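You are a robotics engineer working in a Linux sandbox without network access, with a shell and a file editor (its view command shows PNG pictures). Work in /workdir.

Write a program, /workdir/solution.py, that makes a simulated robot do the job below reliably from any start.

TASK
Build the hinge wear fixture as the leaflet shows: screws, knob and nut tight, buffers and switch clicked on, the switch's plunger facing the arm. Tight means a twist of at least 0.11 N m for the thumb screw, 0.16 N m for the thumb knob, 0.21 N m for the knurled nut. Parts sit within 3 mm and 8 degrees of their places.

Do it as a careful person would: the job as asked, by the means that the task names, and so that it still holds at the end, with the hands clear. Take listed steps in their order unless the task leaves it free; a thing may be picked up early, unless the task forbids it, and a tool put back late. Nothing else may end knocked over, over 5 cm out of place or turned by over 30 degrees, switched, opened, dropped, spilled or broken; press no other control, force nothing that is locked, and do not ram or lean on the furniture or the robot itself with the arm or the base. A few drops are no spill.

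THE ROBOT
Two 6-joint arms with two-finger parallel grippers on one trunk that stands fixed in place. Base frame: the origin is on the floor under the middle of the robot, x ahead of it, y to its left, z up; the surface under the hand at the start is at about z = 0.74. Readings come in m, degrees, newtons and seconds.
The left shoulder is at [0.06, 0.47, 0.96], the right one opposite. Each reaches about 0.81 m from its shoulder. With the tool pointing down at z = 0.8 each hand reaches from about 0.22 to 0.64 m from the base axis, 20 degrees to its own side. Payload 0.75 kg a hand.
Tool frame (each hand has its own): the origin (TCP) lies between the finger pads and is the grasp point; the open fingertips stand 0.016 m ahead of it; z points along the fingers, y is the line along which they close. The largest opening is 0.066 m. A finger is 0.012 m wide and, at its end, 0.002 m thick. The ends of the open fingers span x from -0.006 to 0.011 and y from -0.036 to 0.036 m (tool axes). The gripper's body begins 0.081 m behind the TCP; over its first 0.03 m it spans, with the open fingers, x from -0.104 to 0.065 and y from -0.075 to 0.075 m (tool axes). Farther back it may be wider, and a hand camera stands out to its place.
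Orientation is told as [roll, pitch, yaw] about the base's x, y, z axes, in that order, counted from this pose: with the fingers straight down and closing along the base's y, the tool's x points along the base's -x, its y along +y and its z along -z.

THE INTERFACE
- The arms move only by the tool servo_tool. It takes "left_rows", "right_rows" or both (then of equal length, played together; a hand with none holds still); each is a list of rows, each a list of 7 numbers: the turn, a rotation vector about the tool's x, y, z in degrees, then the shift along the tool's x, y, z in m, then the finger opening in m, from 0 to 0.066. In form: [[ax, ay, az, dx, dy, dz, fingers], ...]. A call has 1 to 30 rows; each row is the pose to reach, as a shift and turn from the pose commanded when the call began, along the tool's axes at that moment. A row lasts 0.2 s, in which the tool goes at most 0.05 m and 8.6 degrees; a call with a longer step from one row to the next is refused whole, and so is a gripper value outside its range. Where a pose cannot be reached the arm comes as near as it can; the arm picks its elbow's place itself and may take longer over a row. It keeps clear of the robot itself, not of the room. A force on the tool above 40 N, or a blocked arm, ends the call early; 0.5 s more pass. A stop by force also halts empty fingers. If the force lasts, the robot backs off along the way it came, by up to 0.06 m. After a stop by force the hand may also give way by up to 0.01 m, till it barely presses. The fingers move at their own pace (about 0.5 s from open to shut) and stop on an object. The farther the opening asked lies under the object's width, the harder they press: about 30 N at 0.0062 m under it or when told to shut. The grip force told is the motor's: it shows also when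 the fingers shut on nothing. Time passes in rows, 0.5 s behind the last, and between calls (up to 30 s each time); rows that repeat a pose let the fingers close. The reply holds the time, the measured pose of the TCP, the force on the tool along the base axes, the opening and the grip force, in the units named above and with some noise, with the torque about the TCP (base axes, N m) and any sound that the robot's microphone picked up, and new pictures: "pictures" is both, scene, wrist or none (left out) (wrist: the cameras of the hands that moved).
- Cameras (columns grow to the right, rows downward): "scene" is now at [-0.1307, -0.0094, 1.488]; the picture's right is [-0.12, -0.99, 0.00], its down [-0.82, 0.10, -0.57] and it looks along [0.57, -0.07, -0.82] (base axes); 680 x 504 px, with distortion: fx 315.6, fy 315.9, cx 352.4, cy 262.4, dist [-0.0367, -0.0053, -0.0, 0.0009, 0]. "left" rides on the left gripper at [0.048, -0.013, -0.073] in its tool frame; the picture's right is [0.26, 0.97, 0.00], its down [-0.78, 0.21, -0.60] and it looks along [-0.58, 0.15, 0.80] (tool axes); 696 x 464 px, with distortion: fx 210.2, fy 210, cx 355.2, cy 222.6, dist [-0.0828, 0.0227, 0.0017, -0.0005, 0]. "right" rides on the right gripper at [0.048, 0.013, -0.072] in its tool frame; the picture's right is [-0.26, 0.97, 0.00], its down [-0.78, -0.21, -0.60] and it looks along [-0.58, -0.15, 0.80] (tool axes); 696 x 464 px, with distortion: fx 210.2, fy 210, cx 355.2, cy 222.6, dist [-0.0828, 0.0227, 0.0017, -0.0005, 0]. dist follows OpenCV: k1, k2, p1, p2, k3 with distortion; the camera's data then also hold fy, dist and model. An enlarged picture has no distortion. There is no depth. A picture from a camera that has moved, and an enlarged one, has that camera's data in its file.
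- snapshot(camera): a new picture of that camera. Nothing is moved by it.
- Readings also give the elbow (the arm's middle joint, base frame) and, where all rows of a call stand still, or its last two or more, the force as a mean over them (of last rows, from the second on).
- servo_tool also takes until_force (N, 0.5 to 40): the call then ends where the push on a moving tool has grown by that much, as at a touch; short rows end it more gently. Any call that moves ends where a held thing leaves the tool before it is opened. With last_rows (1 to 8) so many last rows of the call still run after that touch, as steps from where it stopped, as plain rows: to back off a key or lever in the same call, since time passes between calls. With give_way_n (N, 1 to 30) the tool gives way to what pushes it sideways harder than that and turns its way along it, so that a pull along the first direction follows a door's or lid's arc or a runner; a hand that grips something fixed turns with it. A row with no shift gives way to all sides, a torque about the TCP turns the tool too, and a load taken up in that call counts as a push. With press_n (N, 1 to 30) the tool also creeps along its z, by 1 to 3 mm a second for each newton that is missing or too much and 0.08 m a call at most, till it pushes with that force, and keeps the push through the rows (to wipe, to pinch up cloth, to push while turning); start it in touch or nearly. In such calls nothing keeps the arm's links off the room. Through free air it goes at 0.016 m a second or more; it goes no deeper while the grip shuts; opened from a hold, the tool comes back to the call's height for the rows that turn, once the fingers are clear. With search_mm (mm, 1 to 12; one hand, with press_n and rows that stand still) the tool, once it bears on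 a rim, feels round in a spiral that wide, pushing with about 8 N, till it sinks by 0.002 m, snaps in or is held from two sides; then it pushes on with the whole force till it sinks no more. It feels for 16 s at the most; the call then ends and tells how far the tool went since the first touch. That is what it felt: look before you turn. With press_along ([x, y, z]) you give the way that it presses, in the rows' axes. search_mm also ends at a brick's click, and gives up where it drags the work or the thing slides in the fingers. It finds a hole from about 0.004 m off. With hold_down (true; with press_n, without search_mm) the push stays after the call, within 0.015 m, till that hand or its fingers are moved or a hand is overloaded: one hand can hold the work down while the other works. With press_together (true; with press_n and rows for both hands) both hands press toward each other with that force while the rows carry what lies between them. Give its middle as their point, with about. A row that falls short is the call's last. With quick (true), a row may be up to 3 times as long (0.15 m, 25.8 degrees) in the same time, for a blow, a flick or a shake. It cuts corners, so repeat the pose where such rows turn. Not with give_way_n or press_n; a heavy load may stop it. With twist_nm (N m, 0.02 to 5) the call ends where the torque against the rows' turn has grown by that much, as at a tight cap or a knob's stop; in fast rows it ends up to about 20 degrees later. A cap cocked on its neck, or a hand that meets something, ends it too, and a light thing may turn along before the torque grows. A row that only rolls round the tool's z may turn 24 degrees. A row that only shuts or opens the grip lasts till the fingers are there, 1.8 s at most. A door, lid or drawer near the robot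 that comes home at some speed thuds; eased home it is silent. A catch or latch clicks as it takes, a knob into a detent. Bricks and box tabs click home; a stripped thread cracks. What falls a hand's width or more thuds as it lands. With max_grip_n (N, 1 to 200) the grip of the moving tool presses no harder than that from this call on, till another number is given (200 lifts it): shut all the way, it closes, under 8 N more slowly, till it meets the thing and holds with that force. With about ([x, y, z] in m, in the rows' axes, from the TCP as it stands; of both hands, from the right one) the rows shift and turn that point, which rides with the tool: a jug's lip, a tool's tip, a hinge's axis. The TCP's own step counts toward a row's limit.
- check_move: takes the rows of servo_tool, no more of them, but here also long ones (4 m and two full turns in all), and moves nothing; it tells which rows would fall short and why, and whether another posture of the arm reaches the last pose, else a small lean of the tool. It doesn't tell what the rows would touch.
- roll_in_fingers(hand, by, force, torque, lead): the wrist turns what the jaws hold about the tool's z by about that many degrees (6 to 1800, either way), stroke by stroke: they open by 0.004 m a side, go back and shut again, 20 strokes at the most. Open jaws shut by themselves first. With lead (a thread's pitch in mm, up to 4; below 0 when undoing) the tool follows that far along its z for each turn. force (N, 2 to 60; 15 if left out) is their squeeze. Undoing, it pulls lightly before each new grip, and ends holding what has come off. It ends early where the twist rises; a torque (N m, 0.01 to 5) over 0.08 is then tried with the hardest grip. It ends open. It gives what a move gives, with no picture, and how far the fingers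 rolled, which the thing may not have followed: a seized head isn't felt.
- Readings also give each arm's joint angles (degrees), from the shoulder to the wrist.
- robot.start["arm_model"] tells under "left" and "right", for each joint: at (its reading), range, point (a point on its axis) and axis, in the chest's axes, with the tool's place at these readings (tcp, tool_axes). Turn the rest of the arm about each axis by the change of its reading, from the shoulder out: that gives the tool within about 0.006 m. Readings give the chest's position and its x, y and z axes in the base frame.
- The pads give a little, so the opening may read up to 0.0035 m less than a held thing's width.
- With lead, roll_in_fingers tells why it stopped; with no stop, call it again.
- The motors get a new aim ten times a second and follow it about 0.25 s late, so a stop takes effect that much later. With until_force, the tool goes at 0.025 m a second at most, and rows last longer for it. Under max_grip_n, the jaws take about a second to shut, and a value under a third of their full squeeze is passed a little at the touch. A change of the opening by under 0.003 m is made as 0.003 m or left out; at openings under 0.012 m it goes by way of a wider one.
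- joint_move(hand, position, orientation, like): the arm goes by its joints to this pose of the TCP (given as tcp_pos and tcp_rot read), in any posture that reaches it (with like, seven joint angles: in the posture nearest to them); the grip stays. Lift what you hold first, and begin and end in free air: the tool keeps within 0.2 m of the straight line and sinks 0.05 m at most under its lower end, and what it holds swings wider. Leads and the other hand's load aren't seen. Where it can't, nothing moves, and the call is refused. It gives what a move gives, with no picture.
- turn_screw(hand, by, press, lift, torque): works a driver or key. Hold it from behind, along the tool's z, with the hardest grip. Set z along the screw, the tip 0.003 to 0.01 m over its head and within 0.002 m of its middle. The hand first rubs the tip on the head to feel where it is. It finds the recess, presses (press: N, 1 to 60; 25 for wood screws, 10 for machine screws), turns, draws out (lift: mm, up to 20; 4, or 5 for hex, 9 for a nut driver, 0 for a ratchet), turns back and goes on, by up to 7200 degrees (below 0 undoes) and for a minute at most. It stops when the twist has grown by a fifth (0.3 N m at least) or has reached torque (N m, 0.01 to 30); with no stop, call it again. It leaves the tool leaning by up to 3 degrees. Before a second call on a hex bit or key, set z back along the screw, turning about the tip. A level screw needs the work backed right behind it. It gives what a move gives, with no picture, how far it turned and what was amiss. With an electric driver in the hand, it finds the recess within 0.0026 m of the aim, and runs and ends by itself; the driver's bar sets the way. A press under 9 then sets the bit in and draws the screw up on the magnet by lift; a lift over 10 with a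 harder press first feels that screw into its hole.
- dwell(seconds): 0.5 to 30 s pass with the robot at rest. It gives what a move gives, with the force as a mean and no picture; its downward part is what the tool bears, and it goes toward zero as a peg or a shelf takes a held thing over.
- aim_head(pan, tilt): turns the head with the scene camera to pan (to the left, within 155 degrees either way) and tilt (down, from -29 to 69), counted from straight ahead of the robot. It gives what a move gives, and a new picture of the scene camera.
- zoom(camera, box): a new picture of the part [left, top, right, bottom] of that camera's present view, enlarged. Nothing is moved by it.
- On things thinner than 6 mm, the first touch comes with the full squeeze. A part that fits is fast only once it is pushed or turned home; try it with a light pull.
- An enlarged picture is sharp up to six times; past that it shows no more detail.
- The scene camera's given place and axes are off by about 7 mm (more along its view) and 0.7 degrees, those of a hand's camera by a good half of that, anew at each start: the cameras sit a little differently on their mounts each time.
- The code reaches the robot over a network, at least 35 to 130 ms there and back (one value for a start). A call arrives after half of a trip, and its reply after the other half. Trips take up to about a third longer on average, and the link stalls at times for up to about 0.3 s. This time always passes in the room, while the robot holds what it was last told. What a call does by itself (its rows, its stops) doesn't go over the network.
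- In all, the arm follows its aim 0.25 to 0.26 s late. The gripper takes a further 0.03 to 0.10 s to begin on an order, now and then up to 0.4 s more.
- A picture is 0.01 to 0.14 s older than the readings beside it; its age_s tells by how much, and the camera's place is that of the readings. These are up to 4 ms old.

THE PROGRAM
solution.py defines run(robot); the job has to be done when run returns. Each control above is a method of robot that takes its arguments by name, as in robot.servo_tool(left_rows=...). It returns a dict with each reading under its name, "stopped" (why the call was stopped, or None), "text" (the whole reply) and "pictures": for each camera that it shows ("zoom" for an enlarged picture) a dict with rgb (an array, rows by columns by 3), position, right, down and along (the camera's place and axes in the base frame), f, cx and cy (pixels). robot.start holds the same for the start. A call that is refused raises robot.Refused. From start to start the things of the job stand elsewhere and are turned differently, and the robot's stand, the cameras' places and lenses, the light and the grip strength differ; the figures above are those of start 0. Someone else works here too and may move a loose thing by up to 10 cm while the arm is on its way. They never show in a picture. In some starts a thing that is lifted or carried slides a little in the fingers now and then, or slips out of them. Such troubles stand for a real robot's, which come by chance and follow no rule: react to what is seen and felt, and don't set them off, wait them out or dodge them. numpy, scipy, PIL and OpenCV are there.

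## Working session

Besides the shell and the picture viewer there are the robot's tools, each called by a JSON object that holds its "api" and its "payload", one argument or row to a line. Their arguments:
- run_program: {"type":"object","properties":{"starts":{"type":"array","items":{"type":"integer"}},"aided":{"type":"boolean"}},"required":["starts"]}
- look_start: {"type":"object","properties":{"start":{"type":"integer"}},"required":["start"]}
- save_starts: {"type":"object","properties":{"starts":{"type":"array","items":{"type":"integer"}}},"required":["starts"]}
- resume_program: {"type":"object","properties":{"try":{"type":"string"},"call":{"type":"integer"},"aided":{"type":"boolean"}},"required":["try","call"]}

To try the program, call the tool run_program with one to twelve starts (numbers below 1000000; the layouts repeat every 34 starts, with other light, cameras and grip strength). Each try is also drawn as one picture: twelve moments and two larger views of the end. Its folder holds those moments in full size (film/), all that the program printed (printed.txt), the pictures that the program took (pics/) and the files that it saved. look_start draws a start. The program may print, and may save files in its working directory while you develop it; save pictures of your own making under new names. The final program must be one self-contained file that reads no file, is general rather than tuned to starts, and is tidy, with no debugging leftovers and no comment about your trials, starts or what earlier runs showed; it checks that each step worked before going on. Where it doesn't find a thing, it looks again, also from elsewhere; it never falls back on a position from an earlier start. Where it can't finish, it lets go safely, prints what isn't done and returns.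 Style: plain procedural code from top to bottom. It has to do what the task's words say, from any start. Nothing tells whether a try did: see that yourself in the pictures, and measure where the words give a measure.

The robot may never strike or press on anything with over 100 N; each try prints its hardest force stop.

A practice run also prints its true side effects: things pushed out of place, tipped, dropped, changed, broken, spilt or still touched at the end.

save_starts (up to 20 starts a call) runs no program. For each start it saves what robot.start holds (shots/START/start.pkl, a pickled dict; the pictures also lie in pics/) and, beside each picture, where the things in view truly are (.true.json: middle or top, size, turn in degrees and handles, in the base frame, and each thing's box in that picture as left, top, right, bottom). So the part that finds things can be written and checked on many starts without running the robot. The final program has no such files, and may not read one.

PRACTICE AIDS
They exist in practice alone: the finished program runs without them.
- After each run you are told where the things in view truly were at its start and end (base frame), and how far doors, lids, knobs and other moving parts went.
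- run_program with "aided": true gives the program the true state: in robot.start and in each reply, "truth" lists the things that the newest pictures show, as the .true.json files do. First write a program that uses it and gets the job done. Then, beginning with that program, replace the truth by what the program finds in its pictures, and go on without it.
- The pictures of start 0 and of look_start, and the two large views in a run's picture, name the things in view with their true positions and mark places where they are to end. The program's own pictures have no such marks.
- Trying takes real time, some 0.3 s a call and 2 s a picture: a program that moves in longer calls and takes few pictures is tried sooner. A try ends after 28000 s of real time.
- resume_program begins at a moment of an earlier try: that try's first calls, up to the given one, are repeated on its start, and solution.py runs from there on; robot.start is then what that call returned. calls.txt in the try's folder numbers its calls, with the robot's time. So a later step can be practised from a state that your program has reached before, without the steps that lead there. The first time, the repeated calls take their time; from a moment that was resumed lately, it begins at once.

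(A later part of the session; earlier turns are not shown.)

```bash
cd /workdir/src; cat p6_plan.py p4_arm.py
```

```text
# ------------------------------------------------------------------------------------- planning

MAP_SIZE = (1520, 740)
PAD = np.array([3.1, 0, 10])
FINGER_END = filled([-1.9, 8.1, 0, 1.7, 15.7], [-16.2, 16.3, 3.9, 18, -25], 5)
FINGER_ROOT = np.vstack([filled([-18, 19, 3, 20, -30], [-27, 27, 0, 28, -48], 10),
                         filled([-27, 27, 0, 28, -58], [-22, 22, 0, 28, -80], 12)])
GRIPPER_BODY = np.vstack([filled([*sides, z0], [*sides, z1], 18) for *sides, z0, z1 in (
    (-22, 22, -75, 75, -81, -110), (-104, -35, -26, 26, -85, -135), (30, 65, -28, 28, -68, -100),
    (-35, 35, -35, 35, -125, -230))])


def map_pixels(points):
    """Where points lie in the map of the table, which has a pixel for each mm."""
    return [760, 880] - np.asarray(points)[..., 1::-1]


def map_cells(points):
    pixels = np.clip(map_pixels(points), 0, np.array(MAP_SIZE) - 1).astype(int)
    return pixels[..., 1], pixels[..., 0]


def paint(image, pixels, value):
    return cv2.fillConvexPoly(image, cv2.convexHull(np.rint(pixels).astype(np.int32)), value)


def height_map(things):
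    heights = np.zeros(MAP_SIZE[::-1], np.float32)
    for points in sorted((moved(thing.T, piece.points) for thing in things for piece in thing.solids),
                         key=lambda points: points[:, 2].max()):
        paint(heights, map_pixels(points), round(points[:, 2].max()))
    return heights


def placed(*left_out):
    """The things whose places are known."""
    return [thing for thing in state.things.values()
            if thing.T is not None and not any(thing is other for other in left_out)]


def map_room(*left_out):
    """Maps, for each height, how far it is sideways to the nearest obstacle."""
    heights = np.maximum(height_map(placed(*left_out)), state.surroundings)
    state.levels = np.unique(heights)
    state.room = np.array([np.minimum(cv2.distanceTransform((heights < level).astype(np.uint8), cv2.DIST_L2, 3), 99)
                           for level in np.r_[state.levels, np.inf]], np.uint8)


def room(poses, points, margin=0.0):
    """The least sideways room that the points have in each of the poses, with a margin all round."""
    points = np.einsum("nij,kj->nki", poses[:, :3, :3], points, optimize=True) + poses[:, None, :3, 3]
    layers = np.searchsorted(state.levels, points[..., 2] - margin)
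    return state.room[(layers, *map_cells(points))].min(1) - float(margin)


def pair(points, opening):
    points = points + [0, opening / 2, 0]
    return np.vstack([points, points * [1, -1, 1]])


def gripper_room(tools, opening):
    return np.min([room(tools, pair(FINGER_END, opening)), room(tools, pair(FINGER_ROOT, opening), 2),
                   room(tools, GRIPPER_BODY, 7)], axis=0)


def crowding(free):
    return np.where(free < 1, np.inf, (np.maximum(14 - free, 0) / 6) ** 2)


def posture_costs(hand, tools, rise):
    """How awkward it is for the arm to be at the tool poses and to rise from them."""
    low, high = joints_for(hand, tools), joints_for(hand, shift(z=rise) @ tools)
    strain = np.maximum(45 - np.minimum(low[:, 2], high[:, 2]), 0) / 14
    strain = np.c_[strain, np.maximum(abs(low - [0, 0, 0, 0, 70, 0]) - [90, 90, 140, 40, 35, 130], 0) / 25]
    return np.where(comfortable(low) & comfortable(high), (strain ** 2).sum(1), np.inf)


def tool_costs(tools, openings, rise):
    """What it costs each hand to be at the tool poses; infinite where it cannot."""
    tilts = 180 - lean(tools)
    costs = np.full((2,) + tilts.shape, np.inf)
    level = (abs(tools[..., 2, 1]) < 0.1) & (tilts < 62)
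    for k, hand in enumerate(HANDS):
        costs[k][level] = posture_costs(hand, tools[level], rise) + (tilts[level] / 40) ** 2
    for opening in set(np.ravel(openings)) - {0}:
        reached = np.isfinite(costs).any(0) & (openings == opening)
        chunks = np.array_split(tools[reached], 1 + reached.sum() // 1000)
        costs[:, reached] += crowding(np.concatenate([gripper_room(chunk, opening) for chunk in chunks]))
    return costs + state.chance.uniform(0, state.setbacks, costs.shape)


def grasps(thing):
    """The tool poses, in the thing's frame, that hold it without running into it, their widths and their flaws."""
    slant, spin, grip = grid([*range(-170, 181, 10), -15, 15], thing.spins, range(len(thing.grips)))
    tools = shift(*thing.grips[grip].T) @ turn("z", spin) @ turn("y", 180 - slant) @ shift(*-PAD)
    points = np.vstack([pair(np.vstack([FINGER_END, FINGER_ROOT]), thing.width + 9), GRIPPER_BODY])
    planes = [piece.planes for piece in thing.solids]
    free = [all((moved(T, points) @ p[:, :3].T + p[:, 3]).max(1).min() > 4 for p in planes) for T in tools]
    end_on = np.maximum(abs(angle_between(tools[:, :3, :3] @ [-0.48, 0, 0.88], np.array([0, 0, 1.0])) - 90) - 55, 0)
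    flaws = 5 * grip + (end_on / 10) ** 2 * (0.05 if thing.stands else 1)
    by_ends = (shift(*thing.middle) @ turn("x", [90, -90]) @ shift(*-PAD))[:2 * thing.round]
    return (np.vstack([tools[free], by_ends]), np.array([thing.width] * sum(free) + [thing.height] * len(by_ends)),
            np.r_[flaws[free], np.zeros(len(by_ends))])


def widened(width, spare):
    return np.minimum(width + spare, FULL_OPENING)


def holds(thing, poses, choices, openings, rise):
    """For each pose of the thing, hand and grasp: the least cost, and the tool pose that has it."""
    spins = turn("z", np.arange(0, 360, 15) if thing.round else [0])
    tools = poses[:, None, None] @ spins[:, None] @ choices
    costs = tool_costs(tools, openings, rise).transpose(1, 2, 0, 3)
    best = tools[np.arange(len(poses))[:, None, None], costs.argmin(1), np.arange(len(choices))]
    return costs.min(1).reshape(len(poses), -1), best.reshape(len(poses), -1, 4, 4)


def resting_places(thing):
    """Free places on the table to set the thing down in, and what each costs."""
    spots = shift(*grid(range(300, 700, 20), range(-600, 601, 20), 0))
    reach = np.min([length(spots[:, :2, 3] - SHOULDER[hand][:2], axis=1) for hand in HANDS], axis=0)
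    spots = spots[(reach > 340) & (reach < 700) & (room(spots, np.array([[0, 0, 1.0]])) > 25 + min(thing.width, 40) / 2)]
    yaws = turn("z", np.arange(0, 360, 30))
    ways = [np.eye(4)] * thing.stands if thing.round else list(yaws @ shift(*-thing.middle[:2]))
    if thing.round and (not thing.stands or lean(thing.T) > 120):
        ways += list(yaws @ shift(z=thing.width / 2) @ turn("y", 90) @ shift(z=-thing.middle[2]))
    if thing.round and lean(thing.T) > 120:
        ways.append(shift(z=thing.height) @ turn("y", 180))
    places = spots[:, None] @ np.array(ways)
    flat, foot = places.reshape(-1, 4, 4), thing.cloud
    points = np.einsum("nij,kj->nki", flat[:, :3, :3], foot) + flat[:, None, :3, 3]
    free = np.minimum(state.room[1], state.spare)[map_cells(points)].min(1)
    costs = crowding(free - 15.0).reshape(places.shape[:2])
    costs += 2 * (lean(places) > 45) + length(spots[:, None, :2, 3] - thing.T[:2, 3], axis=2) / 300
    usable = np.flatnonzero(np.isfinite(costs).any(1))
    if not len(usable):
        raise Trouble("there is no room on the table")
    xy = spots[usable, :2, 3]
    chosen = [np.argmin(length(xy - [400, 0], axis=1))]
    for _ in range(35):
        chosen.append(np.argmax(length(xy[:, None] - xy[chosen], axis=2).min(1) / (250 + abs(xy[:, 1]))))
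    chosen = np.unique(usable[chosen])
    usable = np.isfinite(costs[chosen])
    return places[chosen][usable], costs[chosen][usable]


def route(thing, seat, rise, aside):
    """The first move of the cheapest way to bring the thing to the seat, if need be by way of the table.

    With aside, the move has to end on the table.
    """
    map_room(thing)
    choices, widths, flaws = grasps(thing)
    ends = np.array([seat, seat @ shift(z=thing.height) @ turn("y", 180)][:1 + thing.even])
    first, first_tools = holds(thing, thing.T[None], choices, widened(widths, 10), 45)
    last, last_tools = holds(thing, ends, choices, 0 if aside else widened(widths, 6), rise)
    first, last = first[0] + 2 * np.tile(widths != thing.width, 2), last + np.tile(flaws, 2)
    places, costs, tools, to_go = ends, last, last_tools, np.zeros(len(ends))
    if aside or (first + last).min() > 6:
        spots, extra = resting_places(thing)
        more, more_tools = holds(thing, spots, choices, widened(widths, 10), 45)
        places, costs, tools = np.vstack([ends, spots]), np.vstack([last, more]), np.vstack([last_tools, more_tools])
        to_go = np.r_[to_go, (100 if aside else np.inf) + extra]
        for _ in range(3):
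            onward = (more + (costs + to_go[:, None]).min(0)).min(1)
            to_go[len(ends):] = np.minimum(to_go[len(ends):], onward + extra + 6)
        to_go[:len(ends)] = np.inf if aside else 0
    total = first + costs + to_go[:, None]
    place, grasp = np.unravel_index(total.argmin(), total.shape)
    if not np.isfinite(total.min()):
        raise Trouble(f"there is no way to take the {thing.name} to its place")
    say("route", thing.name, HANDS[grasp // len(choices)], "final" if place < len(ends) else places[place][:3, 3], "tilt", (180 - lean(first_tools[0, grasp])).round(), (180 - lean(tools[place, grasp])).round(), "grip", moved(choices[grasp % len(choices)], PAD), "costs", np.array([first[grasp], costs[place, grasp], to_go[place]])) #D
    return Record(hand=HANDS[grasp // len(choices)], pick=first_tools[0, grasp], put=tools[place, grasp],
                  width=widths[grasp % len(choices)], place=places[place], final=place < len(ends))


def cheapest(tools, costs):
    """The hand and the tool pose with the least cost."""
    if not np.isfinite(costs.min()):
        raise Trouble("neither hand has the reach and the room")
    hand, k = np.unravel_index(costs.argmin(), costs.shape)
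    return HANDS[hand], tools[k]


def go_to(hand, goal):
    """Moves to the joint readings through free air."""
    arm = state.arms[hand]
    map_room(arm.held)
    paths = []
    for start_lift, end_lift, drawn_in in zip(*grid((0, 6, 12, 20), (0, 6, 12, 20), (0, 1))):
        a, b = arm.q - [0, start_lift, 0, 0, 0, 0], goal - [0, end_lift, 0, 0, 0, 0]
        middle = (a + b) / 2
        middle[1:3] = np.array([-5, 95]) if drawn_in else middle[1:3]
        path = np.array([arm.q, a, middle, b, goal])
        tools = true_tool(hand, np.linspace(path[:-1], path[1:], 9).reshape(-1, 6))
        low = shift(z=-12) @ tools
        free = gripper_room(low, arm.gap)
        if arm.held:
            free = np.minimum(free, room(low @ arm.grip, arm.held.cloud))
        steps = length(np.diff(tools[:, :3, 3].reshape(9, 4, 3), axis=0), axis=2)
        danger = (np.maximum(25 - free, 0) / 8) ** 2
        paths.append(((danger.reshape(9, 4)[1:] * (steps + 1)).sum() + steps.sum() + 3 * (start_lift + end_lift), path))
    path = min(paths, key=lambda entry: entry[0])[1]
    travel(hand, [q for q, before in zip(path[1:], path) if length(q - before) > 0] or [goal], 0.7)


def park(*hands):
    for hand in hands:
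        if length(state.arms[hand].q - parking(hand)) > 5:
            go_to(hand, parking(hand))


def bring_over(hand, T):
    """Parks the other hand and takes this one to the tool pose."""
    park(*set(HANDS) - {hand})
    goal = joints_for(hand, T)
    if np.isnan(goal).any():
        raise Trouble("a place is out of reach")
    go_to(hand, goal)
# ----------------------------------------------------------------------------------------- arms

SHOULDER = {"left": np.array([60, 470, 220.0]), "right": np.array([60, -470, 220.0])}
JOINT_SIGNS = {"left": np.array([-1, 1, 1, -1, 1, -1]), "right": np.ones(6)}
JOINT_AXES = "zyyzyz"
LINKS = [shift(), shift(60, 0, 300), shift(0, 0, 300), shift(), shift(), shift(0, 0, 199.4)]
UPPER_ARM, FOREARM, HAND_LENGTH = np.hypot(60, 300), 300.0, 199.4
TOOL_DOWN = turn("y", 180)
FULL_OPENING = 66.0
JOINT_GIVE = np.array([0.7, 0.19, 0.175, 1.5, 0.2, 6.6])  # degrees for each N m


def link_poses(hand, q):
    """The poses behind each of the six joints, and the tool's."""
    T, poses = shift(*SHOULDER[hand]), []
    for j in range(6):
        poses.append(T @ turn(JOINT_AXES[j], q[..., j]))
        T = poses[-1] @ LINKS[j]
    return poses + [T]


def forward(hand, q):
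    return link_poses(hand, q)[6]


def backward(hand, T):
    """The joint angles for tool poses; NaN where they are out of reach."""
    wrist = T[..., :3, 3] - HAND_LENGTH * T[..., :3, 2] - SHOULDER[hand]
    radius = length(wrist[..., :2], axis=-1)
    bend = (radius ** 2 + wrist[..., 2] ** 2 - UPPER_ARM ** 2 - FOREARM ** 2) / (2 * UPPER_ARM * FOREARM)
    bend = np.arccos(np.where(abs(bend) < 1, bend, np.nan))
    upper = np.arctan2(radius, wrist[..., 2]) - np.arctan2(FOREARM * np.sin(bend), UPPER_ARM + FOREARM * np.cos(bend))
    offset = np.degrees(np.arctan2(60, 300))
    q1, q2, q3 = heading(wrist), np.degrees(upper) - offset, np.degrees(bend) + offset
    R = turn("y", -q2 - q3) @ turn("z", -q1) @ T
    q5 = np.degrees(np.arccos(np.clip(R[..., 2, 2], -1, 1)))
    return np.stack([q1, q2, q3, heading(R[..., :2, 2]), q5, heading(R[..., 2, :2] * [-1, 1])], -1)


def jacobian(hand, q):
    """The tool's turn and shift for one degree of each joint."""
    poses = link_poses(hand, q)
    axes = np.array([T[:3, "xyz".index(axis)] for T, axis in zip(poses, JOINT_AXES)])
    levers = poses[6][:3, 3] - np.array([T[:3, 3] for T in poses[:6]])
    return np.vstack([axes.T, np.radians(np.cross(axes, levers)).T])


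def weight_torques(q):
    """What the arm's own weight loads its joints with, in N m."""
    upper, fore = np.radians(q[..., 1]), np.radians(q[..., 1] + q[..., 2])
    roll, pitch = np.radians(q[..., 3]), np.radians(q[..., 4])
    hand = 0.7 * (np.sin(fore) * np.cos(pitch) + np.cos(fore) * np.sin(pitch) * np.cos(roll))
    elbow = hand + 3.8 * np.sin(fore)
    shoulder = elbow + 20.6 * (0.06 * np.cos(upper) + 0.3 * np.sin(upper))
    wrist = 0.7 * (np.cos(fore) * np.sin(pitch) + np.sin(fore) * np.cos(pitch) * np.cos(roll))
    return np.stack([0 * upper, shoulder, elbow, -0.7 * np.sin(fore) * np.sin(pitch) * np.sin(roll), wrist,
                     0 * upper], -1)


def read_joints(hand, reply):
    """The joint angles, refined by the finer readings of the tool's and the elbow's place."""
    q = np.array(reply[hand + "_joint angles"])[[0, 1, 3, 4, 5, 6]] * JOINT_SIGNS[hand]
    poses, J = link_poses(hand, q), jacobian(hand, q)
    tool, elbow = (np.array(reply[hand + key]) * 1000 - [0, 0, TABLE_HEIGHT] for key in ("_tcp_pos", "_elbow"))
    R = Rotation.from_euler("xyz", reply[hand + "_tcp_rot"], degrees=True).as_matrix() @ TOOL_DOWN[:3, :3]
    swing = np.radians(np.cross(J[:3].T, poses[2][:3, 3] - SHOULDER[hand])).T * [1, 1, 0, 0, 0, 0]
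    A = np.vstack([J[3:] / 0.1, swing / 0.1, J[:3] / 0.04, np.eye(6) / 0.04])
    b = np.r_[(tool - poses[6][:3, 3]) / 0.1, (elbow - poses[2][:3, 3]) / 0.1,
              Rotation.from_matrix(R @ poses[6][:3, :3].T).as_rotvec(degrees=True) / 0.04, np.zeros(6)]
    return q + np.linalg.lstsq(A, b, rcond=None)[0]


def take_readings(reply):
    state.reply = reply
    state.clicked |= any(sound in reply["text"] for sound in ("snap", "click"))
    for hand, arm in state.arms.items():
        arm.q = read_joints(hand, reply)
        arm.gap = reply[hand + "_finger_gap"] * 1000
    return reply


def joint_errors(errors, q):
    return errors[6:12] + errors[12:18] * weight_torques(q)


def base_error(hand, errors):
    return shift(*SHOULDER[hand]) @ from_twist(errors[:6]) @ shift(*-SHOULDER[hand])


def true_tool(hand, q=None, errors=None):
    """Where the tool really is at the given, else the present, joint readings."""
    arm = state.arms[hand]
    q, errors = arm.q if q is None else q, arm.errors if errors is None else errors
    return base_error(hand, errors) @ forward(hand, q + joint_errors(errors, q))


def joints_for(hand, T):
    """The joint readings at which the tool really is at the poses T."""
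    errors = state.arms[hand].errors
    q = backward(hand, inverse(base_error(hand, errors)) @ T)
    return q - joint_errors(errors, q - errors[6:12])


def droop(q):
    """How far the joints come to rest beyond their command, friction aside."""
    return np.array([0, 0.15, 0.115, 0.7, 0.6, 0]) * weight_torques(q)


def friction(q):
    """How far the joints trail their command by friction."""
    return np.array([0.08, 0.3, 0.15, 0.14, 0.16, 0.17]) + np.array([0, 0.07, 0.075, 0, 0, 0]) * abs(weight_torques(q))


def bend(hand, q, force):
    """How far the joints' commands have to lie beyond their place for the tool to push with the force."""
    return JOINT_GIVE * (np.degrees(force) / 1000 @ jacobian(hand, q)[3:])


def send(commands, openings=None, **options):
    """Plays lists of joint commands, one row each, for one or both hands. Only a twist may stop them."""
    for first in range(0, len(next(iter(commands.values()))), 30):
        rows = {}
        for hand, path in commands.items():
            arm, path = state.arms[hand], np.array(path[first:first + 30])
            steps = to_twist(inverse(forward(hand, arm.command)) @ forward(hand, path)) / [1, 1, 1, 1000, 1000, 1000]
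            gaps = openings[first:first + 30] if openings else [arm.opening] * len(path)
            rows[hand + "_rows"] = [step + [gap / 1000] for step, gap in zip(steps.tolist(), gaps)]
        reply = take_readings(state.robot.servo_tool(**rows, **options))
        for hand, path in commands.items():
            state.arms[hand].command = path[first:first + 30][-1]
            state.arms[hand].opening = rows[hand + "_rows"][-1][6] * 1000
        log("send", {h: (state.arms[h].command, state.arms[h].q) for h in commands}, options, reply) #D
        if reply["stopped"] or "out of reach" in reply["text"]:
            for hand in commands:
                anchor(hand)
            if reply["stopped"] and "torque grew" not in reply["stopped"]:
                raise Trouble(f"the arm was stopped: {reply['stopped']}")
            break
    return reply


def spaced(hand, commands, speed):
    """Rows from the present command through the given ones, at that share of the top speed."""
    rows, last = [], state.arms[hand].command
    for q in commands:
        line = np.linspace(last, q, 9)
        T = forward(hand, line)
        steps = to_twist(inverse(T[:-1]) @ T[1:])
        size = 8 * max(length(steps[:, :3], axis=1).max() / 8.2, length(steps[:, 3:], axis=1).max() / 47)
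        rows += list(np.linspace(last, q, int(size / speed) + 2)[1:])
        last = q
    return rows


def aimed(start, goals):
    """Joint commands that bring the joints from start through the goals in spite of droop and friction."""
    goals = np.array(goals)
    ways = np.clip(np.diff(np.vstack([start, goals]), axis=0) / 0.12, -1, 1)
    return goals - droop(goals) + ways * friction(goals)


def travel(hand, goals, speed=0.8):
    """Moves through joint readings."""
    rows = spaced(hand, aimed(state.arms[hand].q, goals), speed)
    send({hand: rows + rows[-1:]})


def relax(hand):
    """Stops pushing."""
    travel(hand, [state.arms[hand].q], 0.3)


def anchor(hand):
    """Commands the present pose anew, so that the command is known again."""
    arm = state.arms[hand]
    arm.command = arm.q - droop(arm.q)
    T = forward(hand, arm.command)
    angles = Rotation.from_matrix((T @ TOOL_DOWN)[:3, :3]).as_euler("xyz", degrees=True)
    take_readings(state.robot.joint_move(hand=hand, position=((T[:3, 3] + [0, 0, TABLE_HEIGHT]) / 1000).tolist(),
                                         orientation=angles.tolist(), like=list(state.reply[hand + "_joint angles"])))


def set_opening(hand, opening):
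    arm = state.arms[hand]
    arm.opening = min(opening, FULL_OPENING)
    send({hand: [arm.command] * 3})


def parking(hand):
    return backward(hand, shift(300, 500 if hand == "left" else -500, 310) @ TOOL_DOWN)


# -------------------------------------------------------------------------------- hand cameras

def camera_pose(hand, q=None, errors=None):
    arm = state.arms[hand]
    errors = arm.errors if errors is None else errors
    return true_tool(hand, q, errors) @ from_twist(errors[18:]) @ arm.mount


def zoomed(camera, bounds, T=None):
    picture = state.robot.zoom(camera=camera, box=[float(x) for x in bounds])["pictures"]["zoom"]
    log("zoom", camera, picture) #D
    return make_view(picture["rgb"], told_pose(picture) if T is None else T, picture["f"],
                     (picture["cx"], picture["cy"]))


def hand_view(hand, points, border):
    """An enlarged picture from the hand's camera around the points, with the fingers marked as in the way."""
    arm = state.arms[hand]
    lens, size = arm.lens, np.array(arm.lens.rgb.shape[1::-1])
    lens.T = camera_pose(hand)
    pixels = project(lens, points)
    low, high = np.clip(pixels.min(0) - border, 0, size), np.clip(pixels.max(0) + border, 0, size)
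    half = size / 2 * np.clip(np.max((high - low) / size), 1 / 5, 1)
    middle = np.clip((low + high) / 2, half, size - half)
    view = zoomed(hand, np.r_[middle - half, middle + half], lens.T)
    view.blockers.append((finger_shape(arm.gap) + finger_roots(arm.gap), true_tool(hand), 1.5))
    return view


def finger_roots(opening):
    g = opening / 2
    return [solid(np.array(box(-16, 18, g + 3, g + 21, -25, -25) + box(-27, 27, g, g + 30, -81, -48)) * [1, side, 1])
            for side in (1, -1)]


def start_up(robot):
    state.robot, state.arms, state.things, state.clicked = robot, {}, make_things(), False
    state.fixture, state.scene_error = state.things["fixture"], np.eye(4)
    state.chance, state.setbacks, state.room = np.random.default_rng(0), 0, None
    for hand in HANDS:
        q, picture = read_joints(hand, robot.start), robot.start["pictures"][hand]
        state.arms[hand] = Record(errors=np.zeros(24), opening=FULL_OPENING, held=None,
                                  mount=inverse(forward(hand, q)) @ told_pose(picture),
                                  lens=make_view(picture["rgb"], None, picture["f"], (picture["cx"], picture["cy"])))
    take_readings(robot.start)
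    for hand in HANDS:
        anchor(hand)
        travel(hand, [parking(hand)])
```

```bash
cd /workdir/src; cat p1_geom.py p2_shapes.py p3_fit.py
```

```text
"""Builds the hinge wear fixture.

Lengths are in mm and angles in degrees. Poses are 4 x 4 matrices in the base frame, with z counted
from the table top. Things are found by fitting the outlines of their shapes to the pictures.
"""
from itertools import product
from types import SimpleNamespace as Record

import cv2
import numpy as np
from scipy.spatial import ConvexHull
from scipy.spatial.transform import Rotation

TABLE_HEIGHT = 740.0
HANDS = ("left", "right")
state = Record()


class Trouble(Exception):
    """A step did not work."""


# ---------------------------------------------------------------------------------------- poses

def shift(x=0.0, y=0.0, z=0.0):
    x, y, z = np.broadcast_arrays(x, y, z)
    T = np.tile(np.eye(4), x.shape + (1, 1))
    T[..., 0, 3], T[..., 1, 3], T[..., 2, 3] = x, y, z
    return T


def turn(axis, angle):
    angle = np.radians(angle)
    i, j = {"x": (1, 2), "y": (2, 0), "z": (0, 1)}[axis]
    T = np.tile(np.eye(4), np.shape(angle) + (1, 1))
    T[..., i, i] = T[..., j, j] = np.cos(angle)
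    T[..., j, i], T[..., i, j] = np.sin(angle), -np.sin(angle)
    return T


def pose(R, position):
    T = shift(*position)
    T[:3, :3] = R
    return T


inverse = np.linalg.inv
length = np.linalg.norm


def moved(T, points):
    return np.asarray(points, float) @ T[:3, :3].T + T[:3, 3]


def from_twist(x):
    """The pose of a rotation vector and a shift."""
    return pose(Rotation.from_rotvec(x[:3], degrees=True).as_matrix(), x[3:])


def to_twist(T):
    return np.concatenate([Rotation.from_matrix(T[..., :3, :3]).as_rotvec(degrees=True), T[..., :3, 3]], -1)


def angle_between(a, b):
    return np.degrees(np.arctan2(length(np.cross(a, b), axis=-1), np.sum(a * b, -1)))


def lean(T):
    return angle_between(T[..., :3, 2], np.array([0, 0, 1.0]))


def heading(v):
    return np.degrees(np.arctan2(v[..., 1], v[..., 0]))


def wrapped(angle):
    return (angle + 180) % 360 - 180


def aligning(a, b):
    """The smallest rotation that takes the direction a to b."""
    axis = np.cross(a, b)
    return from_twist(np.r_[axis / max(length(axis), 1e-9) * angle_between(a, b), 0, 0, 0])


# --------------------------------------------------------------------------------------- shapes

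def solid(points, seen=True, opaque=True):
    """A convex piece of a shape."""
    points = np.asarray(points, float)
    hull = ConvexHull(points)
    faces = hull.equations
    edges = [(corners[k - 1], corners[k - 2], f, others[k])
             for f, (corners, others) in enumerate(zip(hull.simplices, hull.neighbors)) for k in range(3)
             if others[k] > f and faces[f, :3] @ faces[others[k], :3] < 1 - 1e-9]
    return Record(points=points, middle=points.mean(0), faces=faces, edges=np.array(edges), seen=seen,
                  opaque=opaque, planes=np.unique(faces.round(6), axis=0))


def mark(points, facing=1):
    """A closed line on a face that looks up or down, such as the rim of a hole."""
    return Record(points=points, middle=points.mean(0), planes=None, facing=facing, seen=True, opaque=False)


def box(x0, x1, y0, y1, z0, z1, bevel=0):
    if bevel:
        c = bevel
        return (box(x0, x1, y0 + c, y1 - c, z0 + c, z1 - c) + box(x0 + c, x1 - c, y0, y1, z0 + c, z1 - c)
                + box(x0 + c, x1 - c, y0 + c, y1 - c, z0, z1))
    return [(x, y, z) for x in (x0, x1) for y in (y0, y1) for z in (z0, z1)]


def circle(r, z, x=0, y=0):
    a = np.arange(32) * np.pi / 16
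    return np.c_[x + r * np.cos(a), y + r * np.sin(a), np.full(32, z)]


def cylinder(r, z0, z1, bevel=0, x=0, y=0):
    rings = [(r - bevel, z0), (r, z0 + bevel), (r, z1 - bevel), (r - bevel, z1)] if bevel else [(r, z0), (r, z1)]
    return np.vstack([circle(a, z, x, y) for a, z in rings])


def corners(shape):
    return np.vstack([piece.points for piece in shape])


def ring_shape(r, low, high, bore, hub=0):
    """A ring, perhaps on a narrower hub that goes down to z = 0."""
    shape = [solid(cylinder(r, low, high)), mark(circle(r, high)), mark(circle(bore, high)), mark(circle(r, low), -1)]
    if hub:
        return shape + [solid(cylinder(hub, 0.3, low + 0.5)), mark(circle(hub, 0.3), -1), mark(circle(bore, 0.3), -1)]
    return shape + [mark(circle(bore, low), -1)]


def rectangle(x0, x1, y, z):
    return mark(np.array([(x0, -y, z), (x1, -y, z), (x1, y, z), (x0, y, z)], float))


def finger_shape(opening):
    shape = []
    for side in (1, -1):
        g = opening / 2
        neck = [(-16.2, g + 3.9, -25), (16.3, g + 3.9, -25), (-16.2, g + 14, -25), (16.3, g + 20, -25)]
        shape.append(solid(np.array(box(-1.9, 8.1, g, g + 1.65, 15.7, 15.7) + neck) * [1, side, 1]))
    return shape


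def filled(low, high, step):
    """Points that fill the space between two rectangles, each given as x0, x1, y0, y1, z."""
    def spread(a, b, size):
        return np.linspace(a, b, int(abs(size) / step) + 2)
    return np.array([(x, y, z) for x0, x1, y0, y1, z in spread(low, high, high[4] - low[4])
                     for x in spread(x0, x1, x1 - x0) for y in spread(y0, y1, y1 - y0)])


def make_thing(name, colours, shape, width=0.0, grips=(), spins=None, even=False):
    """A thing of the job. The first colour is that of its first piece, the last one that of the others.

    It is gripped across the width, best at the first of the grips. Without spins to grip it at, it is round.
    An even thing has two like ends.
    """
    solids = [piece for piece in shape if piece.planes is not None]
    bounds = [(piece.points.min(0), piece.points.max(0)) for piece in solids]
    cloud = np.vstack([filled([a[0], b[0], a[1], b[1], a[2]], [a[0], b[0], a[1], b[1], b[2]], 12) for a, b in bounds])
    return Record(name=name, colours=colours.split(), shape=shape, solids=solids, width=width,
                  grips=np.array(grips, float), round=spins is None, spins=spins or [0], even=even,
                  stands="screw" not in name, cloud=cloud, middle=(cloud.min(0) + cloud.max(0)) / 2,
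                  height=cloud[:, 2].max(), T=None, base=None, fast=False, guesses=[])


def make_ring(name, colour, r, height, grips, bore=4.55, hub=0, hub_height=0):
    ring = make_thing(name, colour, ring_shape(r, hub_height + 0.3, height - 0.3, bore, hub), 2 * r,
                      [(0, 0, z) for z in grips], even=not hub)
    ring.height = height
    return ring


def make_things():
    fixture = [solid(box(-155, 155, -75, 75, 1.7, 16.2, 2.8)),
               solid(box(-140.8, -53.2, -30.8, 30.8, 16, 42.5), opaque=False),
               solid(box(-140, -54, -30, 30, 16, 39.4), seen=False),
               solid(box(-3.3, 43.3, 37.7, 66.3, 16, 54.9)),
               solid(box(73.2, 97, -24.5, 24.5, 16, 61.6))]
    bracket = [solid(box(-62, 18, -27, 27, 0, 5, 0.5)), solid(cylinder(4, 4.5, 85, 1)), rectangle(-61.5, 17.5, 26.5, 5)]
    for side in (1, -1):
        fixture += [solid(box(73.2, 97, 19.8 * side, 25 * side, 61.6, 69)),
                    solid(cylinder(7.85, 15, 55.2, 0.8, 128.1, 50 * side)),
                    solid(cylinder(3.85, 54, 67, 1, 128.1, 50 * side)), mark(circle(3, 39.5, -123, 20 * side))]
        bracket.append(mark(circle(3.8, 5, -48, 20 * side)))
    rack = [solid(box(-25, 195, -25, 75, 0, 8)), solid(cylinder(10.7, 7.5, 21, 0, 0, 50)), mark(circle(7.3, 21, 0, 50))]
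    for x in (0, 60):
        rack.append(solid(box(x - 5.4, x + 5.4, -17.6, 17.6, 7.5, 16)))
    for x in (120, 170):
        rack += [solid(cylinder(5, 7.5, 25, 0, x)), mark(circle(3.4, 25, x))]
    door_arm = [solid(box(-20, 190, -17, 17, 0, 10)), solid(cylinder(4, 9.5, 65, 1, 160)), mark(circle(7.4, 10)),
                rectangle(-20, 190, 17, 10)]
    screw = [solid(cylinder(10, 12.9, 28, 1.45)), solid(cylinder(2.8, 0, 13.5, 1.2)), solid(cylinder(5.5, 12, 13.5)),
             mark(circle(8.5, 28)), mark(circle(5.5, 12), -1)]
    switch = [solid(box(-20, 20, -11, 11, 0, 27, 1.2)),
              solid(moved(shift(z=18) @ turn("x", 90), cylinder(5, 10, 21, 0.8)))]
    buffer = [solid(np.vstack([cylinder(11, 0, 18.7), circle(8.05, 21.7)])), mark(circle(8.05, 21.7)),
              mark(circle(4, 0), -1)]
    things = [make_thing("fixture", "navy grey", fixture, spins=[0]), make_thing("rack", "wood", rack, spins=[0]),
              make_thing("bracket", "brass grey", bracket, 8, [(0, 0, 55)], range(0, 360, 15)),
              make_thing("door arm", "grey grey", door_arm, 34, [(90, 0, 8)], [180]),
              make_thing("switch", "green grey", switch, 40, [(0, 2, 19)], (90, 270)),
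              make_ring("black disc", "black", 28, 12, [9], 4.8), make_ring("silver disc", "grey", 23, 12, [9], 4.8),
              make_ring("gold disc", "gold/brass", 18, 12, [9], 4.8),
              make_ring("knob", "blue", 16.2, 16, (12, 7), 4.3, 9, 5.6),
              make_ring("nut", "black", 14.2, 16, (12, 7), 4.3, 8, 5.6),
              make_ring("bearing", "yellow/gold", 14, 14, [9.5]), make_ring("sleeve", "red", 9, 20, [10])]
    for which in ("first", "second"):
        things += [make_thing(which + " screw", "purple grey", screw, 19, [(0, 0, 22), (0, 0, 17)]),
                   make_thing(which + " buffer", "orange", buffer, 22, [(0, 0, 11)])]
    things += [make_ring("thrust washer", "copper", 13, 4, (3, 7)), make_ring("top washer", "grey", 11, 4, (3, 7)),
               make_ring("bush", "grey", 12, 18.6, (17, 10), hub=7, hub_height=10.7)]
    return {thing.name: thing for thing in things}
# --------------------------------------------------------------------------- fitting to pictures

WIDE = (32, 24, 24, 16, 16, 12, 12, 8, 8, 6, 4, 2, 1.2, 1)


def make_view(rgb, T, f, centre):
    """A pinhole picture taken from the pose T."""
    soft = cv2.GaussianBlur(rgb.astype(np.float32), (0, 0), 0.8)
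    r, g, b = cv2.split(soft)
    return Record(rgb=rgb, soft=soft, T=T, f=f, centre=np.array(centre, float), blockers=[],
                  layers=np.dstack([(r + g + b) / 3, r - b, 1.2 * g - 0.6 * (r + b)]))


def told_pose(picture):
    u, _, vt = np.linalg.svd(np.stack([picture["right"], picture["down"], picture["along"]], 1))
    return pose(u @ vt, np.array(picture["position"]) * 1000 - [0, 0, TABLE_HEIGHT])


def project(view, points):
    local = moved(inverse(view.T), points)
    return local[..., :2] / np.maximum(local[..., 2:], 1) * view.f + view.centre


def hidden(shape, eye, points, margin):
    """Which points the shape, grown by the margin, hides from the eye."""
    result = np.zeros(len(points), bool)
    for piece in shape:
        if piece.opaque:
            normals, offsets = piece.planes[:, :3], piece.planes[:, 3] - margin
            a, b = normals @ eye + offsets, points @ normals.T + offsets
            crossing = a / np.where(a == b, 1e-9, a - b)
            enter = np.where(a > 0, np.where(b < 0, crossing, 2), 0).max(1)
            result |= enter < np.where((a <= 0) & (b > 0), crossing, 1).min(1)
    return result


def outline(shape, eye, step):
    """Points on the shape's visible outline, and the outline's outward normals as seen from the eye."""
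    found = []
    for k, piece in enumerate(shape): #D
    #F for piece in shape:
        sight = eye - piece.middle
        if piece.planes is not None and piece.seen:
            front = piece.faces[:, :3] @ eye + piece.faces[:, 3] > 0
            first, second = piece.edges[front[piece.edges[:, 2]] != front[piece.edges[:, 3]], :2].T
        elif piece.planes is None and sight[2] * piece.facing > 0.2 * length(sight):
            first = np.arange(len(piece.points))
            second = np.roll(first, 1)
        else:
            continue
        a, b = piece.points[first], piece.points[second]
        normals = np.cross(a - eye, b - eye)
        spans = length(normals, axis=1) / length(a - eye, axis=1) / length(b - eye, axis=1)
        normals *= np.sign(normals @ sight)[:, None]
        ends = np.cumsum(spans)
        places = np.arange(step / 2, ends[-1] if len(ends) else 0, step)
        i = np.searchsorted(ends, places)
        found.append(np.c_[b[i] + (a[i] - b[i]) * ((ends[i] - places) / spans[i])[:, None], normals[i]])
        found[-1] = np.c_[found[-1], np.full(len(i), k), second[i], first[i], (ends[i] - places) / spans[i]] #D
    found = np.vstack(found)
    found = found[~hidden(shape, eye, found[:, :3], -0.2)]
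    state.raw = found #D
    return found[:, :3], found[:, 3:6]


def edge_profiles(view, shape, T, reach):
    """The picture's contrast across the shape's outline, up to reach pixels to either side."""
    M = inverse(view.T) @ T
    points, normals = outline(shape, inverse(M)[:3, 3], (3 if view.f < 800 else 5) / view.f)
    points = moved(T, points)
    pixels = project(view, points)
    keep = np.all((pixels > 3) & (pixels < np.array(view.rgb.shape[1::-1]) - 4), axis=1)
    for other, where, margin in view.blockers:
        back = inverse(where)
        keep[keep] = ~hidden(other, moved(back, view.T[:3, 3]), moved(back, points[keep]), margin)
    if keep.sum() < 8:
        return None
    state.raw = state.raw[keep] #D
    points, pixels, normals = points[keep], pixels[keep], (normals[keep] @ M[:3, :3].T)[:, :2]
    normals /= length(normals, axis=1)[:, None]
    across = pixels[:, None] + normals[:, None] * np.arange(-reach - 1, reach + 2)[:, None]
    values = sum(cv2.remap(view.layers, (across + k * normals[:, None, ::-1] * [-1, 1]).astype(np.float32), None,
                           cv2.INTER_LINEAR, borderMode=cv2.BORDER_REPLICATE) for k in (-1.5, 0, 1.5)) / 3
    contrast = length(values[:, 2:] - values[:, :-2], axis=2) / (values[:, :, 0].mean(1)[:, None] + 40)
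    local = moved(inverse(view.T), points)
    slopes = np.c_[normals, -(normals * local[:, :2]).sum(1) / local[:, 2]] * view.f / local[:, 2:]
    slopes = slopes @ view.T[:3, :3].T
    return Record(points=points, pixels=pixels, normals=normals, contrast=contrast, slopes=slopes)


def freedom(centre, turns, shifts, frame=np.eye(4)):
    """The likely errors of a pose: turns about the centre and shifts, along the frame's axes."""
    axes = frame[:3, :3].T
    turns, shifts = axes * np.reshape(turns, (-1, 1)), axes * np.reshape(shifts, (-1, 1))
    return np.vstack([np.c_[turns, np.cross(centre, np.radians(turns))], np.c_[0 * shifts, shifts]])


def fit(view, shape, T, errors, search=0, widths=(6, 3, 1.5, 1)):
    """Moves the shape from the pose T, within its likely errors, onto the picture's edges."""
    def jacobian(edges):
        motions = np.cross(np.radians(errors[None, :, :3]), edges.points[:, None]) + errors[None, :, 3:]
        return np.einsum("nk,njk->nj", edges.slopes, motions)

    def stepped(T, dx):
        x = dx @ errors
        centre = T[:3, 3]
        return shift(*centre + x[3:] + np.cross(np.radians(x[:3]), centre)) @ from_twist(np.r_[x[:3], -0 * centre]) \
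            @ shift(*-centre) @ T

    missed = Record(T=T, support=0.0, count=0)
    x, unit = np.zeros(len(errors)), np.eye(len(errors))
    if search:
        edges = edge_profiles(view, shape, T, search)
        if edges is None:
            return missed
        votes = cv2.GaussianBlur(cv2.dilate(np.minimum(edges.contrast, 0.25), np.ones((1, 3))), (7, 1), 1.5)
        steps = np.linspace(-0.7 * search, 0.7 * search, min(2 * search, 41))
        steps = np.stack(np.meshgrid(steps, steps), -1).reshape(-1, 2)
        cells = np.clip(np.rint(steps @ edges.normals.T).astype(int) + search, 0, 2 * search)
        best = steps[votes[np.arange(len(votes)), cells].sum(1).argmax()]
        J = jacobian(edges)
        x = np.linalg.solve(J.T @ J / 50 + unit, J.T @ (edges.normals @ best) / 50)
        T = stepped(T, x)
    for width in widths:
        reach = int(3 * width + 2)
        edges = edge_profiles(view, shape, T, reach)
        if edges is None:
            return missed
        a, b, c = edges.contrast[:, :-2], edges.contrast[:, 1:-1], edges.contrast[:, 2:]
        peak = (b > a) & (b >= c) & (b > 0.04)
        offsets = np.arange(1 - reach, reach) + 0.5 * peak * (a - c) / np.minimum(a - 2 * b + c, -1e-9)
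        J, dx = jacobian(edges), 0 * x
        for _ in range(4):
            pull = peak * np.minimum(b, 0.3) * np.exp(-0.5 * ((offsets - (J @ dx)[:, None]) / width) ** 2)
            weights = pull.sum(1) / (pull.sum(1) + 0.05)
            misses = (pull * offsets).sum(1) / (pull.sum(1) + 1e-9)
            weighted = J.T * weights / (4 * width ** 2)
            dx = np.linalg.solve(weighted @ J + unit, weighted @ misses - x)
        x, T = x + dx, stepped(T, dx)
    return Record(T=T, support=float(np.mean(weights > 0.5)), count=len(weights), strain=length(x),
                  edges=edges, weights=weights, J=J, r=misses - J @ dx, raw=state.raw, #D
                  spread=errors.T @ inverse(weighted @ J + unit) @ errors)


def best_fit(fits):
    return max(fits, key=lambda found: found.support)
```

```bash
cd /workdir/src; cat p5_calib.py debug.py x11.py
```

```text
# ---------------------------------------------------------------------------------- calibration

# The likely errors of an arm: its base, its joint readings, their growth with load, its camera's mount.
ARM_ERRORS = np.r_[0.4, 0.4, 0.3, 5, 5, 6, 0.01, 0.8, 0.8, 1.5, 1.5, 4,
                   0.001, 0.05, 0.08, 0.2, 0.2, 0.001, 0.5, 0.5, 0.5, 3, 3, 3]


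def tool_poses(bearing, tilt, spin):
    """Tool orientations whose fingers lean by tilt from straight down toward the bearing."""
    return turn("z", bearing) @ turn("y", 180 - np.asarray(tilt)) @ turn("z", spin)


def grid(*values):
    return [v.ravel() for v in np.meshgrid(*values, indexing="ij")]


def comfortable(q):
    """Whether joint angles keep away from the limits and from the stretched postures."""
    with np.errstate(invalid="ignore"):
        return np.all((q > [-110, -50, 27, -100, 14, -162]) & (q < [110, 90, 150, 100, 118, 162]), axis=-1)


def sighting(view, found, T, slack):
    """A fit of a thing whose pose is T, with the weights of its errors in the camera's frame."""
    to_camera = inverse(view.T)
    R, p = to_camera[:3, :3], to_camera[:3, 3]
    change = np.block([[R, np.zeros((3, 3))], [np.radians(np.cross(p, R.T).T), R]])
    noise = change @ found.spread @ change.T + np.diag(np.repeat(slack, 3) ** 2)
    return Record(seen=to_camera @ found.T, weights=inverse(np.linalg.cholesky(noise)))


def solve_calibration():
    """Finds the errors of both arms and the fixture's pose that explain all sightings best."""
    def unpack(x):
        errors = dict(zip(HANDS, x[:48].reshape(2, 24) * ARM_ERRORS))
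        return errors, state.first_guess @ from_twist(np.array([0, 0, 3, 20, 20, 0]) * x[[48, 48, 48, 49, 50, 48]])

    def residuals(x):
        errors, fixture = unpack(x)
        result = [x]
        for hand, arm in state.arms.items():
            mount = from_twist(errors[hand][18:]) @ arm.mount
            result.append(arm.fingers.weights @ to_twist(arm.fingers.seen @ mount))
            if arm.sightings:
                cameras = camera_pose(hand, np.array([s.q for s in arm.sightings]), errors[hand])
                misses = to_twist(np.array([s.seen for s in arm.sightings]) @ inverse(fixture) @ cameras)
                misses = np.einsum("nij,nj->ni", np.array([s.weights for s in arm.sightings]), misses)
                result.append(misses.ravel())
        return np.concatenate(result)

    x = state.calibration
    for repeat in range(3):
        r = residuals(x)
        J = np.array([residuals(x + 1e-4 * step) - r for step in np.eye(len(x))]).T / 1e-4
        sizes = np.mean(r[len(x):].reshape(-1, 6) ** 2, 1) if repeat else np.zeros((len(r) - len(x)) // 6)
        trust = np.r_[np.ones(len(x)), np.repeat(1 + sizes / 4, 6) ** -0.5]
        x = x - np.linalg.lstsq(J * trust[:, None], r * trust, rcond=None)[0]
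    state.calibration = x
    state.calres = residuals(x) #D
    errors, state.fixture.T = unpack(x)
    for hand, arm in state.arms.items():
        arm.errors = errors[hand]


def sight_fingers(hand):
    set_opening(hand, 30)
    T, shape = true_tool(hand), finger_shape(state.arms[hand].gap)
    view = hand_view(hand, moved(T, corners(shape)), 10)
    view.blockers = []
    found = fit(view, shape, T, freedom(T[:3, 3], 0.5, 3), search=40, widths=(8, 4, 2, 1, 1))
    show("fingers", view, found) #D
    state.arms[hand].fingers = sighting(view, found, T, (0.1, 0.5))


def calibration_postures(hand, count):
    """Postures as unlike each other as can be, from which the hand's camera sees the fixture."""
    target = moved(state.fixture.T, [0, 0, 30])
    side, tilt, spin, distance = grid((-50, -25, 0, 25, 50), (0, 15, 30, 45, 60), range(-135, 136, 45), (230, 300, 400))
    T = tool_poses(heading(target - SHOULDER[hand]) + side, tilt, spin)
    sight = state.arms[hand].mount[:3, 3] + distance[:, None] * [-0.17, 0, 0.985]
    T[:, :3, 3] = target - np.einsum("nij,nj->ni", T[:, :3, :3], sight)
    q = joints_for(hand, T)
    body = np.array([T @ [x, y, -100, 1] for x in (-104, 65) for y in (-75, 75)])
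    free = (T[:, 2, 3] > 150) & (body[..., 2].min(0) > 150) & (body[..., 0].max(0) < target[0] + 60)
    q = q[comfortable(q) & free & (abs(q[:, 3]) < 60) & (T[:, 1, 3] * np.sign(SHOULDER[hand][1]) > -80)]
    scaled = q * [2, 2, 1.5, 1, 1.5, 0.6]
    chosen = [np.argmin(length(scaled - scaled.mean(0), axis=1))]
    while len(chosen) < count:
        chosen.append(np.argmax(length(scaled[:, None] - scaled[chosen], axis=2).min(1)))
    return [q[chosen[0]]] + sorted(q[chosen[1:]], key=lambda angles: angles[5])


def calibrate():
    """Learns the errors of both arms from pictures of the fixture."""
    fixture = state.fixture
    state.first_guess, state.calibration = fixture.T, np.zeros(51)
    for hand, arm in state.arms.items():
        arm.sightings = []
        sight_fingers(hand)
        arm.opening = FULL_OPENING
    solve_calibration()
    for hand, arm in state.arms.items():
        for q in calibration_postures(hand, 10):
            travel(hand, [q])
            view = hand_view(hand, moved(fixture.T, corners(fixture.shape)), 25)
            errors = np.vstack([freedom(view.T[:3, 3], 3, 10), freedom(fixture.T[:3, 3], 1, 3)])
            found = Record(support=0)
            for roll, search in ((0, 0), (0, 70), (5, 0), (-5, 0), (5, 70), (-5, 70)):
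                if found.support < 0.8:
                    start = view.T @ turn("z", roll) @ inverse(view.T) @ fixture.T
                    found = best_fit([found, fit(view, fixture.shape, start, errors, search, WIDE)])
            show("calibration", view, found) #D
            if found.support > 0.7 and found.count > 100:
                arm.sightings.append(sighting(view, found, fixture.T, (0.06, 0.25)))
                arm.sightings[-1].q = arm.q
                solve_calibration()
        travel(hand, [parking(hand)])
        if len(arm.sightings) < 4:
            raise Trouble(f"the {hand} hand's camera does not make out the fixture")


import pickle, time, sys
from PIL import Image
np.set_printoptions(precision=2, suppress=True, linewidth=220)
LOG = []
TEXT = []
VIEWS = {}
T0 = time.time()
state.shown = 0
def say(*a):
    TEXT.append(f"[{getattr(state,'calls',0)}|{time.time()-T0:.0f}s] " + " ".join(str(x) for x in a))
def log(kind, *a):
    if kind == "send":
        r = a[2]
        LOG.append((kind, a[0], a[1], {k: v for k, v in r.items() if k not in ("pictures", "text")}))
        if r["stopped"]: say("STOPPED", r["stopped"])
        for l in r["text"].split("\n"):
            if not l.startswith(("time", "left_", "right_", "left joints", "right joints", "chest", "head pan")): say("TEXT", l[:200])
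def drawn(view, *founds):
    im = view.rgb.copy()
    for found in founds:
        if found is not None and found.count:
            for u, w in zip(project(view, found.edges.points), found.weights):
                cv2.circle(im, tuple(int(a) for a in u * 16), 14, (0, 255, 0) if w > 0.5 else (255, 0, 0), -1, cv2.LINE_AA, 4)
    return im
def show(name, view, *founds):
    im = drawn(view, *founds)
    text = f"{getattr(state,'calls',0)} {name} " + " ".join(f"{f.support:.2f}/{f.count}" for f in founds if f is not None)
    cv2.putText(im, text, (4, 20), 0, 0.7, (255, 0, 255), 2)
    state.shown += 1
    VIEWS[state.shown] = cv2.imencode(".jpg", im[..., ::-1], [1, 85])[1]
    say("view", state.shown, text)
    LOG.append(("view", name, state.calls, view.T, view.f, view.centre, [f and f.T for f in founds], {h: (a.q, a.gap) for h, a in state.arms.items()}))
class Counted:
    def __init__(self, robot):
        self.robot, self.start, self.Refused = robot, robot.start, robot.Refused
        state.calls = getattr(state, "calls", 0)
    def __getattr__(self, name):
        def call(**k):
            r = getattr(self.robot, name)(**k)
            state.calls += 1
            if "truth" in r and r["truth"]: state.truth = r["truth"]
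            return r
        return call
def checkpoint(name):
    keep = {k: v for k, v in vars(state).items() if k not in ("robot", "reply", "raw", "room", "report", "truth")}
    keep["surroundings"] = cv2.imencode(".png", np.uint16(state.surroundings))[1]; keep["spare"] = cv2.imencode(".png", np.uint8(np.minimum(state.spare, 99)))[1]
    keep["arms"] = {h: Record(**{**vars(a), "lens": Record(rgb=np.zeros(a.lens.rgb.shape[:2] + (0,)), f=a.lens.f, centre=a.lens.centre, T=a.lens.T)}) for h, a in state.arms.items()}
    pickle.dump(keep, open(f"ck_{state.calls}.pkl", "wb"))
    say("checkpoint", name, state.calls)
    if name.startswith("mounted") and getattr(state, "truth", None): say("truth", [(t["name"][:12], [round(1000 * z - 740) for z in t["foot_top_z"]], round(1000 * t["centre"][2] - 740), t["tilt"]) for t in state.truth if t["foot_top_z"][0] > 0.77])
    dump()
def restore(robot, path):
    vars(state).update(pickle.load(open(path, "rb")))
    state.robot = robot; state.setbacks = 0; state.chance = getattr(state, "chance", np.random.default_rng(0))
    state.surroundings = np.float32(cv2.imdecode(state.surroundings, -1)); state.spare = np.float32(cv2.imdecode(state.spare, -1))
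    if "left_tcp_pos" in robot.start: take_readings(robot.start)
def dump():
    pickle.dump(VIEWS, open("views.pkl", "wb"))
    pickle.dump(LOG, open("log.pkl", "wb")); open("say.txt", "w").write("\n".join(TEXT) + "\n")
def truth_pose(name, k=0):
    t = [t for t in state.truth if t["name"] == name][k]
    return shift(t["centre"][0] * 1000, t["centre"][1] * 1000, t["foot_top_z"][0] * 1000 - 740) @ turn("z", t["yaw"])


NAMES = {"hinge fixture": "fixture", "pin bracket": "bracket", "thrust bearing": "bearing", "flanged bush": "bush", "spacer sleeve": "sleeve",
         "black load disc": "black disc", "silver load disc": "silver disc", "gold load disc": "gold disc", "thumb knob": "knob", "knurled nut": "nut", "count switch": "switch"}
def truth_things(truth):
    out = {}
    for t in truth:
        name = NAMES.get(t["name"], t["name"])
        if name == "thumb screw": name = "second screw" if "first screw" in out else "first screw"
        if name not in state.things: continue
        th = state.things[name]
        T = shift(t["centre"][0] * 1000, t["centre"][1] * 1000, t["centre"][2] * 1000 - 740) @ turn("z", t["yaw"]) @ turn("y", t["tilt"]) @ shift(*-th.middle)
        if t["tilt"] == 0: T[2, 3] = t["foot_top_z"][0] * 1000 - 740
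        out[name] = T
    return out
def scene_look(name, point, half=120):
    p = state.robot.snapshot(camera="scene")["pictures"]["scene"] if not hasattr(state, "scene") else None
    if p: state.scene = make_view(p["rgb"], told_pose(p), p["f"], (p["cx"], p["cy"]))
    c = project(state.scene, np.array(point, float)); r = half * pixels_per_mm(state.scene, point)
    show(name, zoomed("scene", [c[0] - r, c[1] - r * .74, c[0] + r, c[1] + r * .74]))
def tell(r):
    say("  ->", r["stopped"], "|", " / ".join(l for l in r["text"].split("\n") if not any(k in l for k in ("_tcp", "angles", "elbow", "chest", "head pan")) and not l.startswith(state.quiet))[:700])
    return r
state.quiet = "right"
def resume(robot, run, call):
    import glob
    restore(robot, glob.glob(f"/workdir/runs/{run}_*/ck_{call}.pkl")[0]); state.shown = 0
    fresh = make_things()
    for n, t in state.things.items():
        for k, v in vars(fresh[n]).items():
            if k not in ("T", "base", "guesses", "fast"): setattr(t, k, v)
    return state.things
def show_table(v):
    im = v.rgb.copy()
    for t in placed():
        M = inverse(v.T) @ t.T
        for u in project(v, moved(t.T, outline(t.shape, inverse(M)[:3, 3], 3 / v.f)[0])): cv2.circle(im, tuple(int(a) for a in u * 16), 10, (255, 0, 0) if t.name != 'sleeve' else (0, 255, 255), -1, cv2.LINE_AA, 4)
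    state.shown += 1
    VIEWS[state.shown] = cv2.imencode(".jpg", im[..., ::-1], [1, 88])[1]
    R = dict(state.report)
    say("view", state.shown, "table; missing", [t.name for t in state.things.values() if t.T is None], "weak", [(t.name, R[t.name][0, 0].round(2)) for t in placed() if not t.base and t.name in R and len(R[t.name]) and R[t.name][0, 0] < 1.3], "odd", [(t.name, round(float(lean(t.T))), round(float(t.T[2, 3]))) for t in placed() if not t.base and (abs(lean(t.T) - 90 * (not t.stands)) > 5)])
def experiment(robot):
    th = resume(robot, "031", 176)
    for name in list(STEPS)[14:]:
        mount(state.things[name]); checkpoint("mounted " + name)
```

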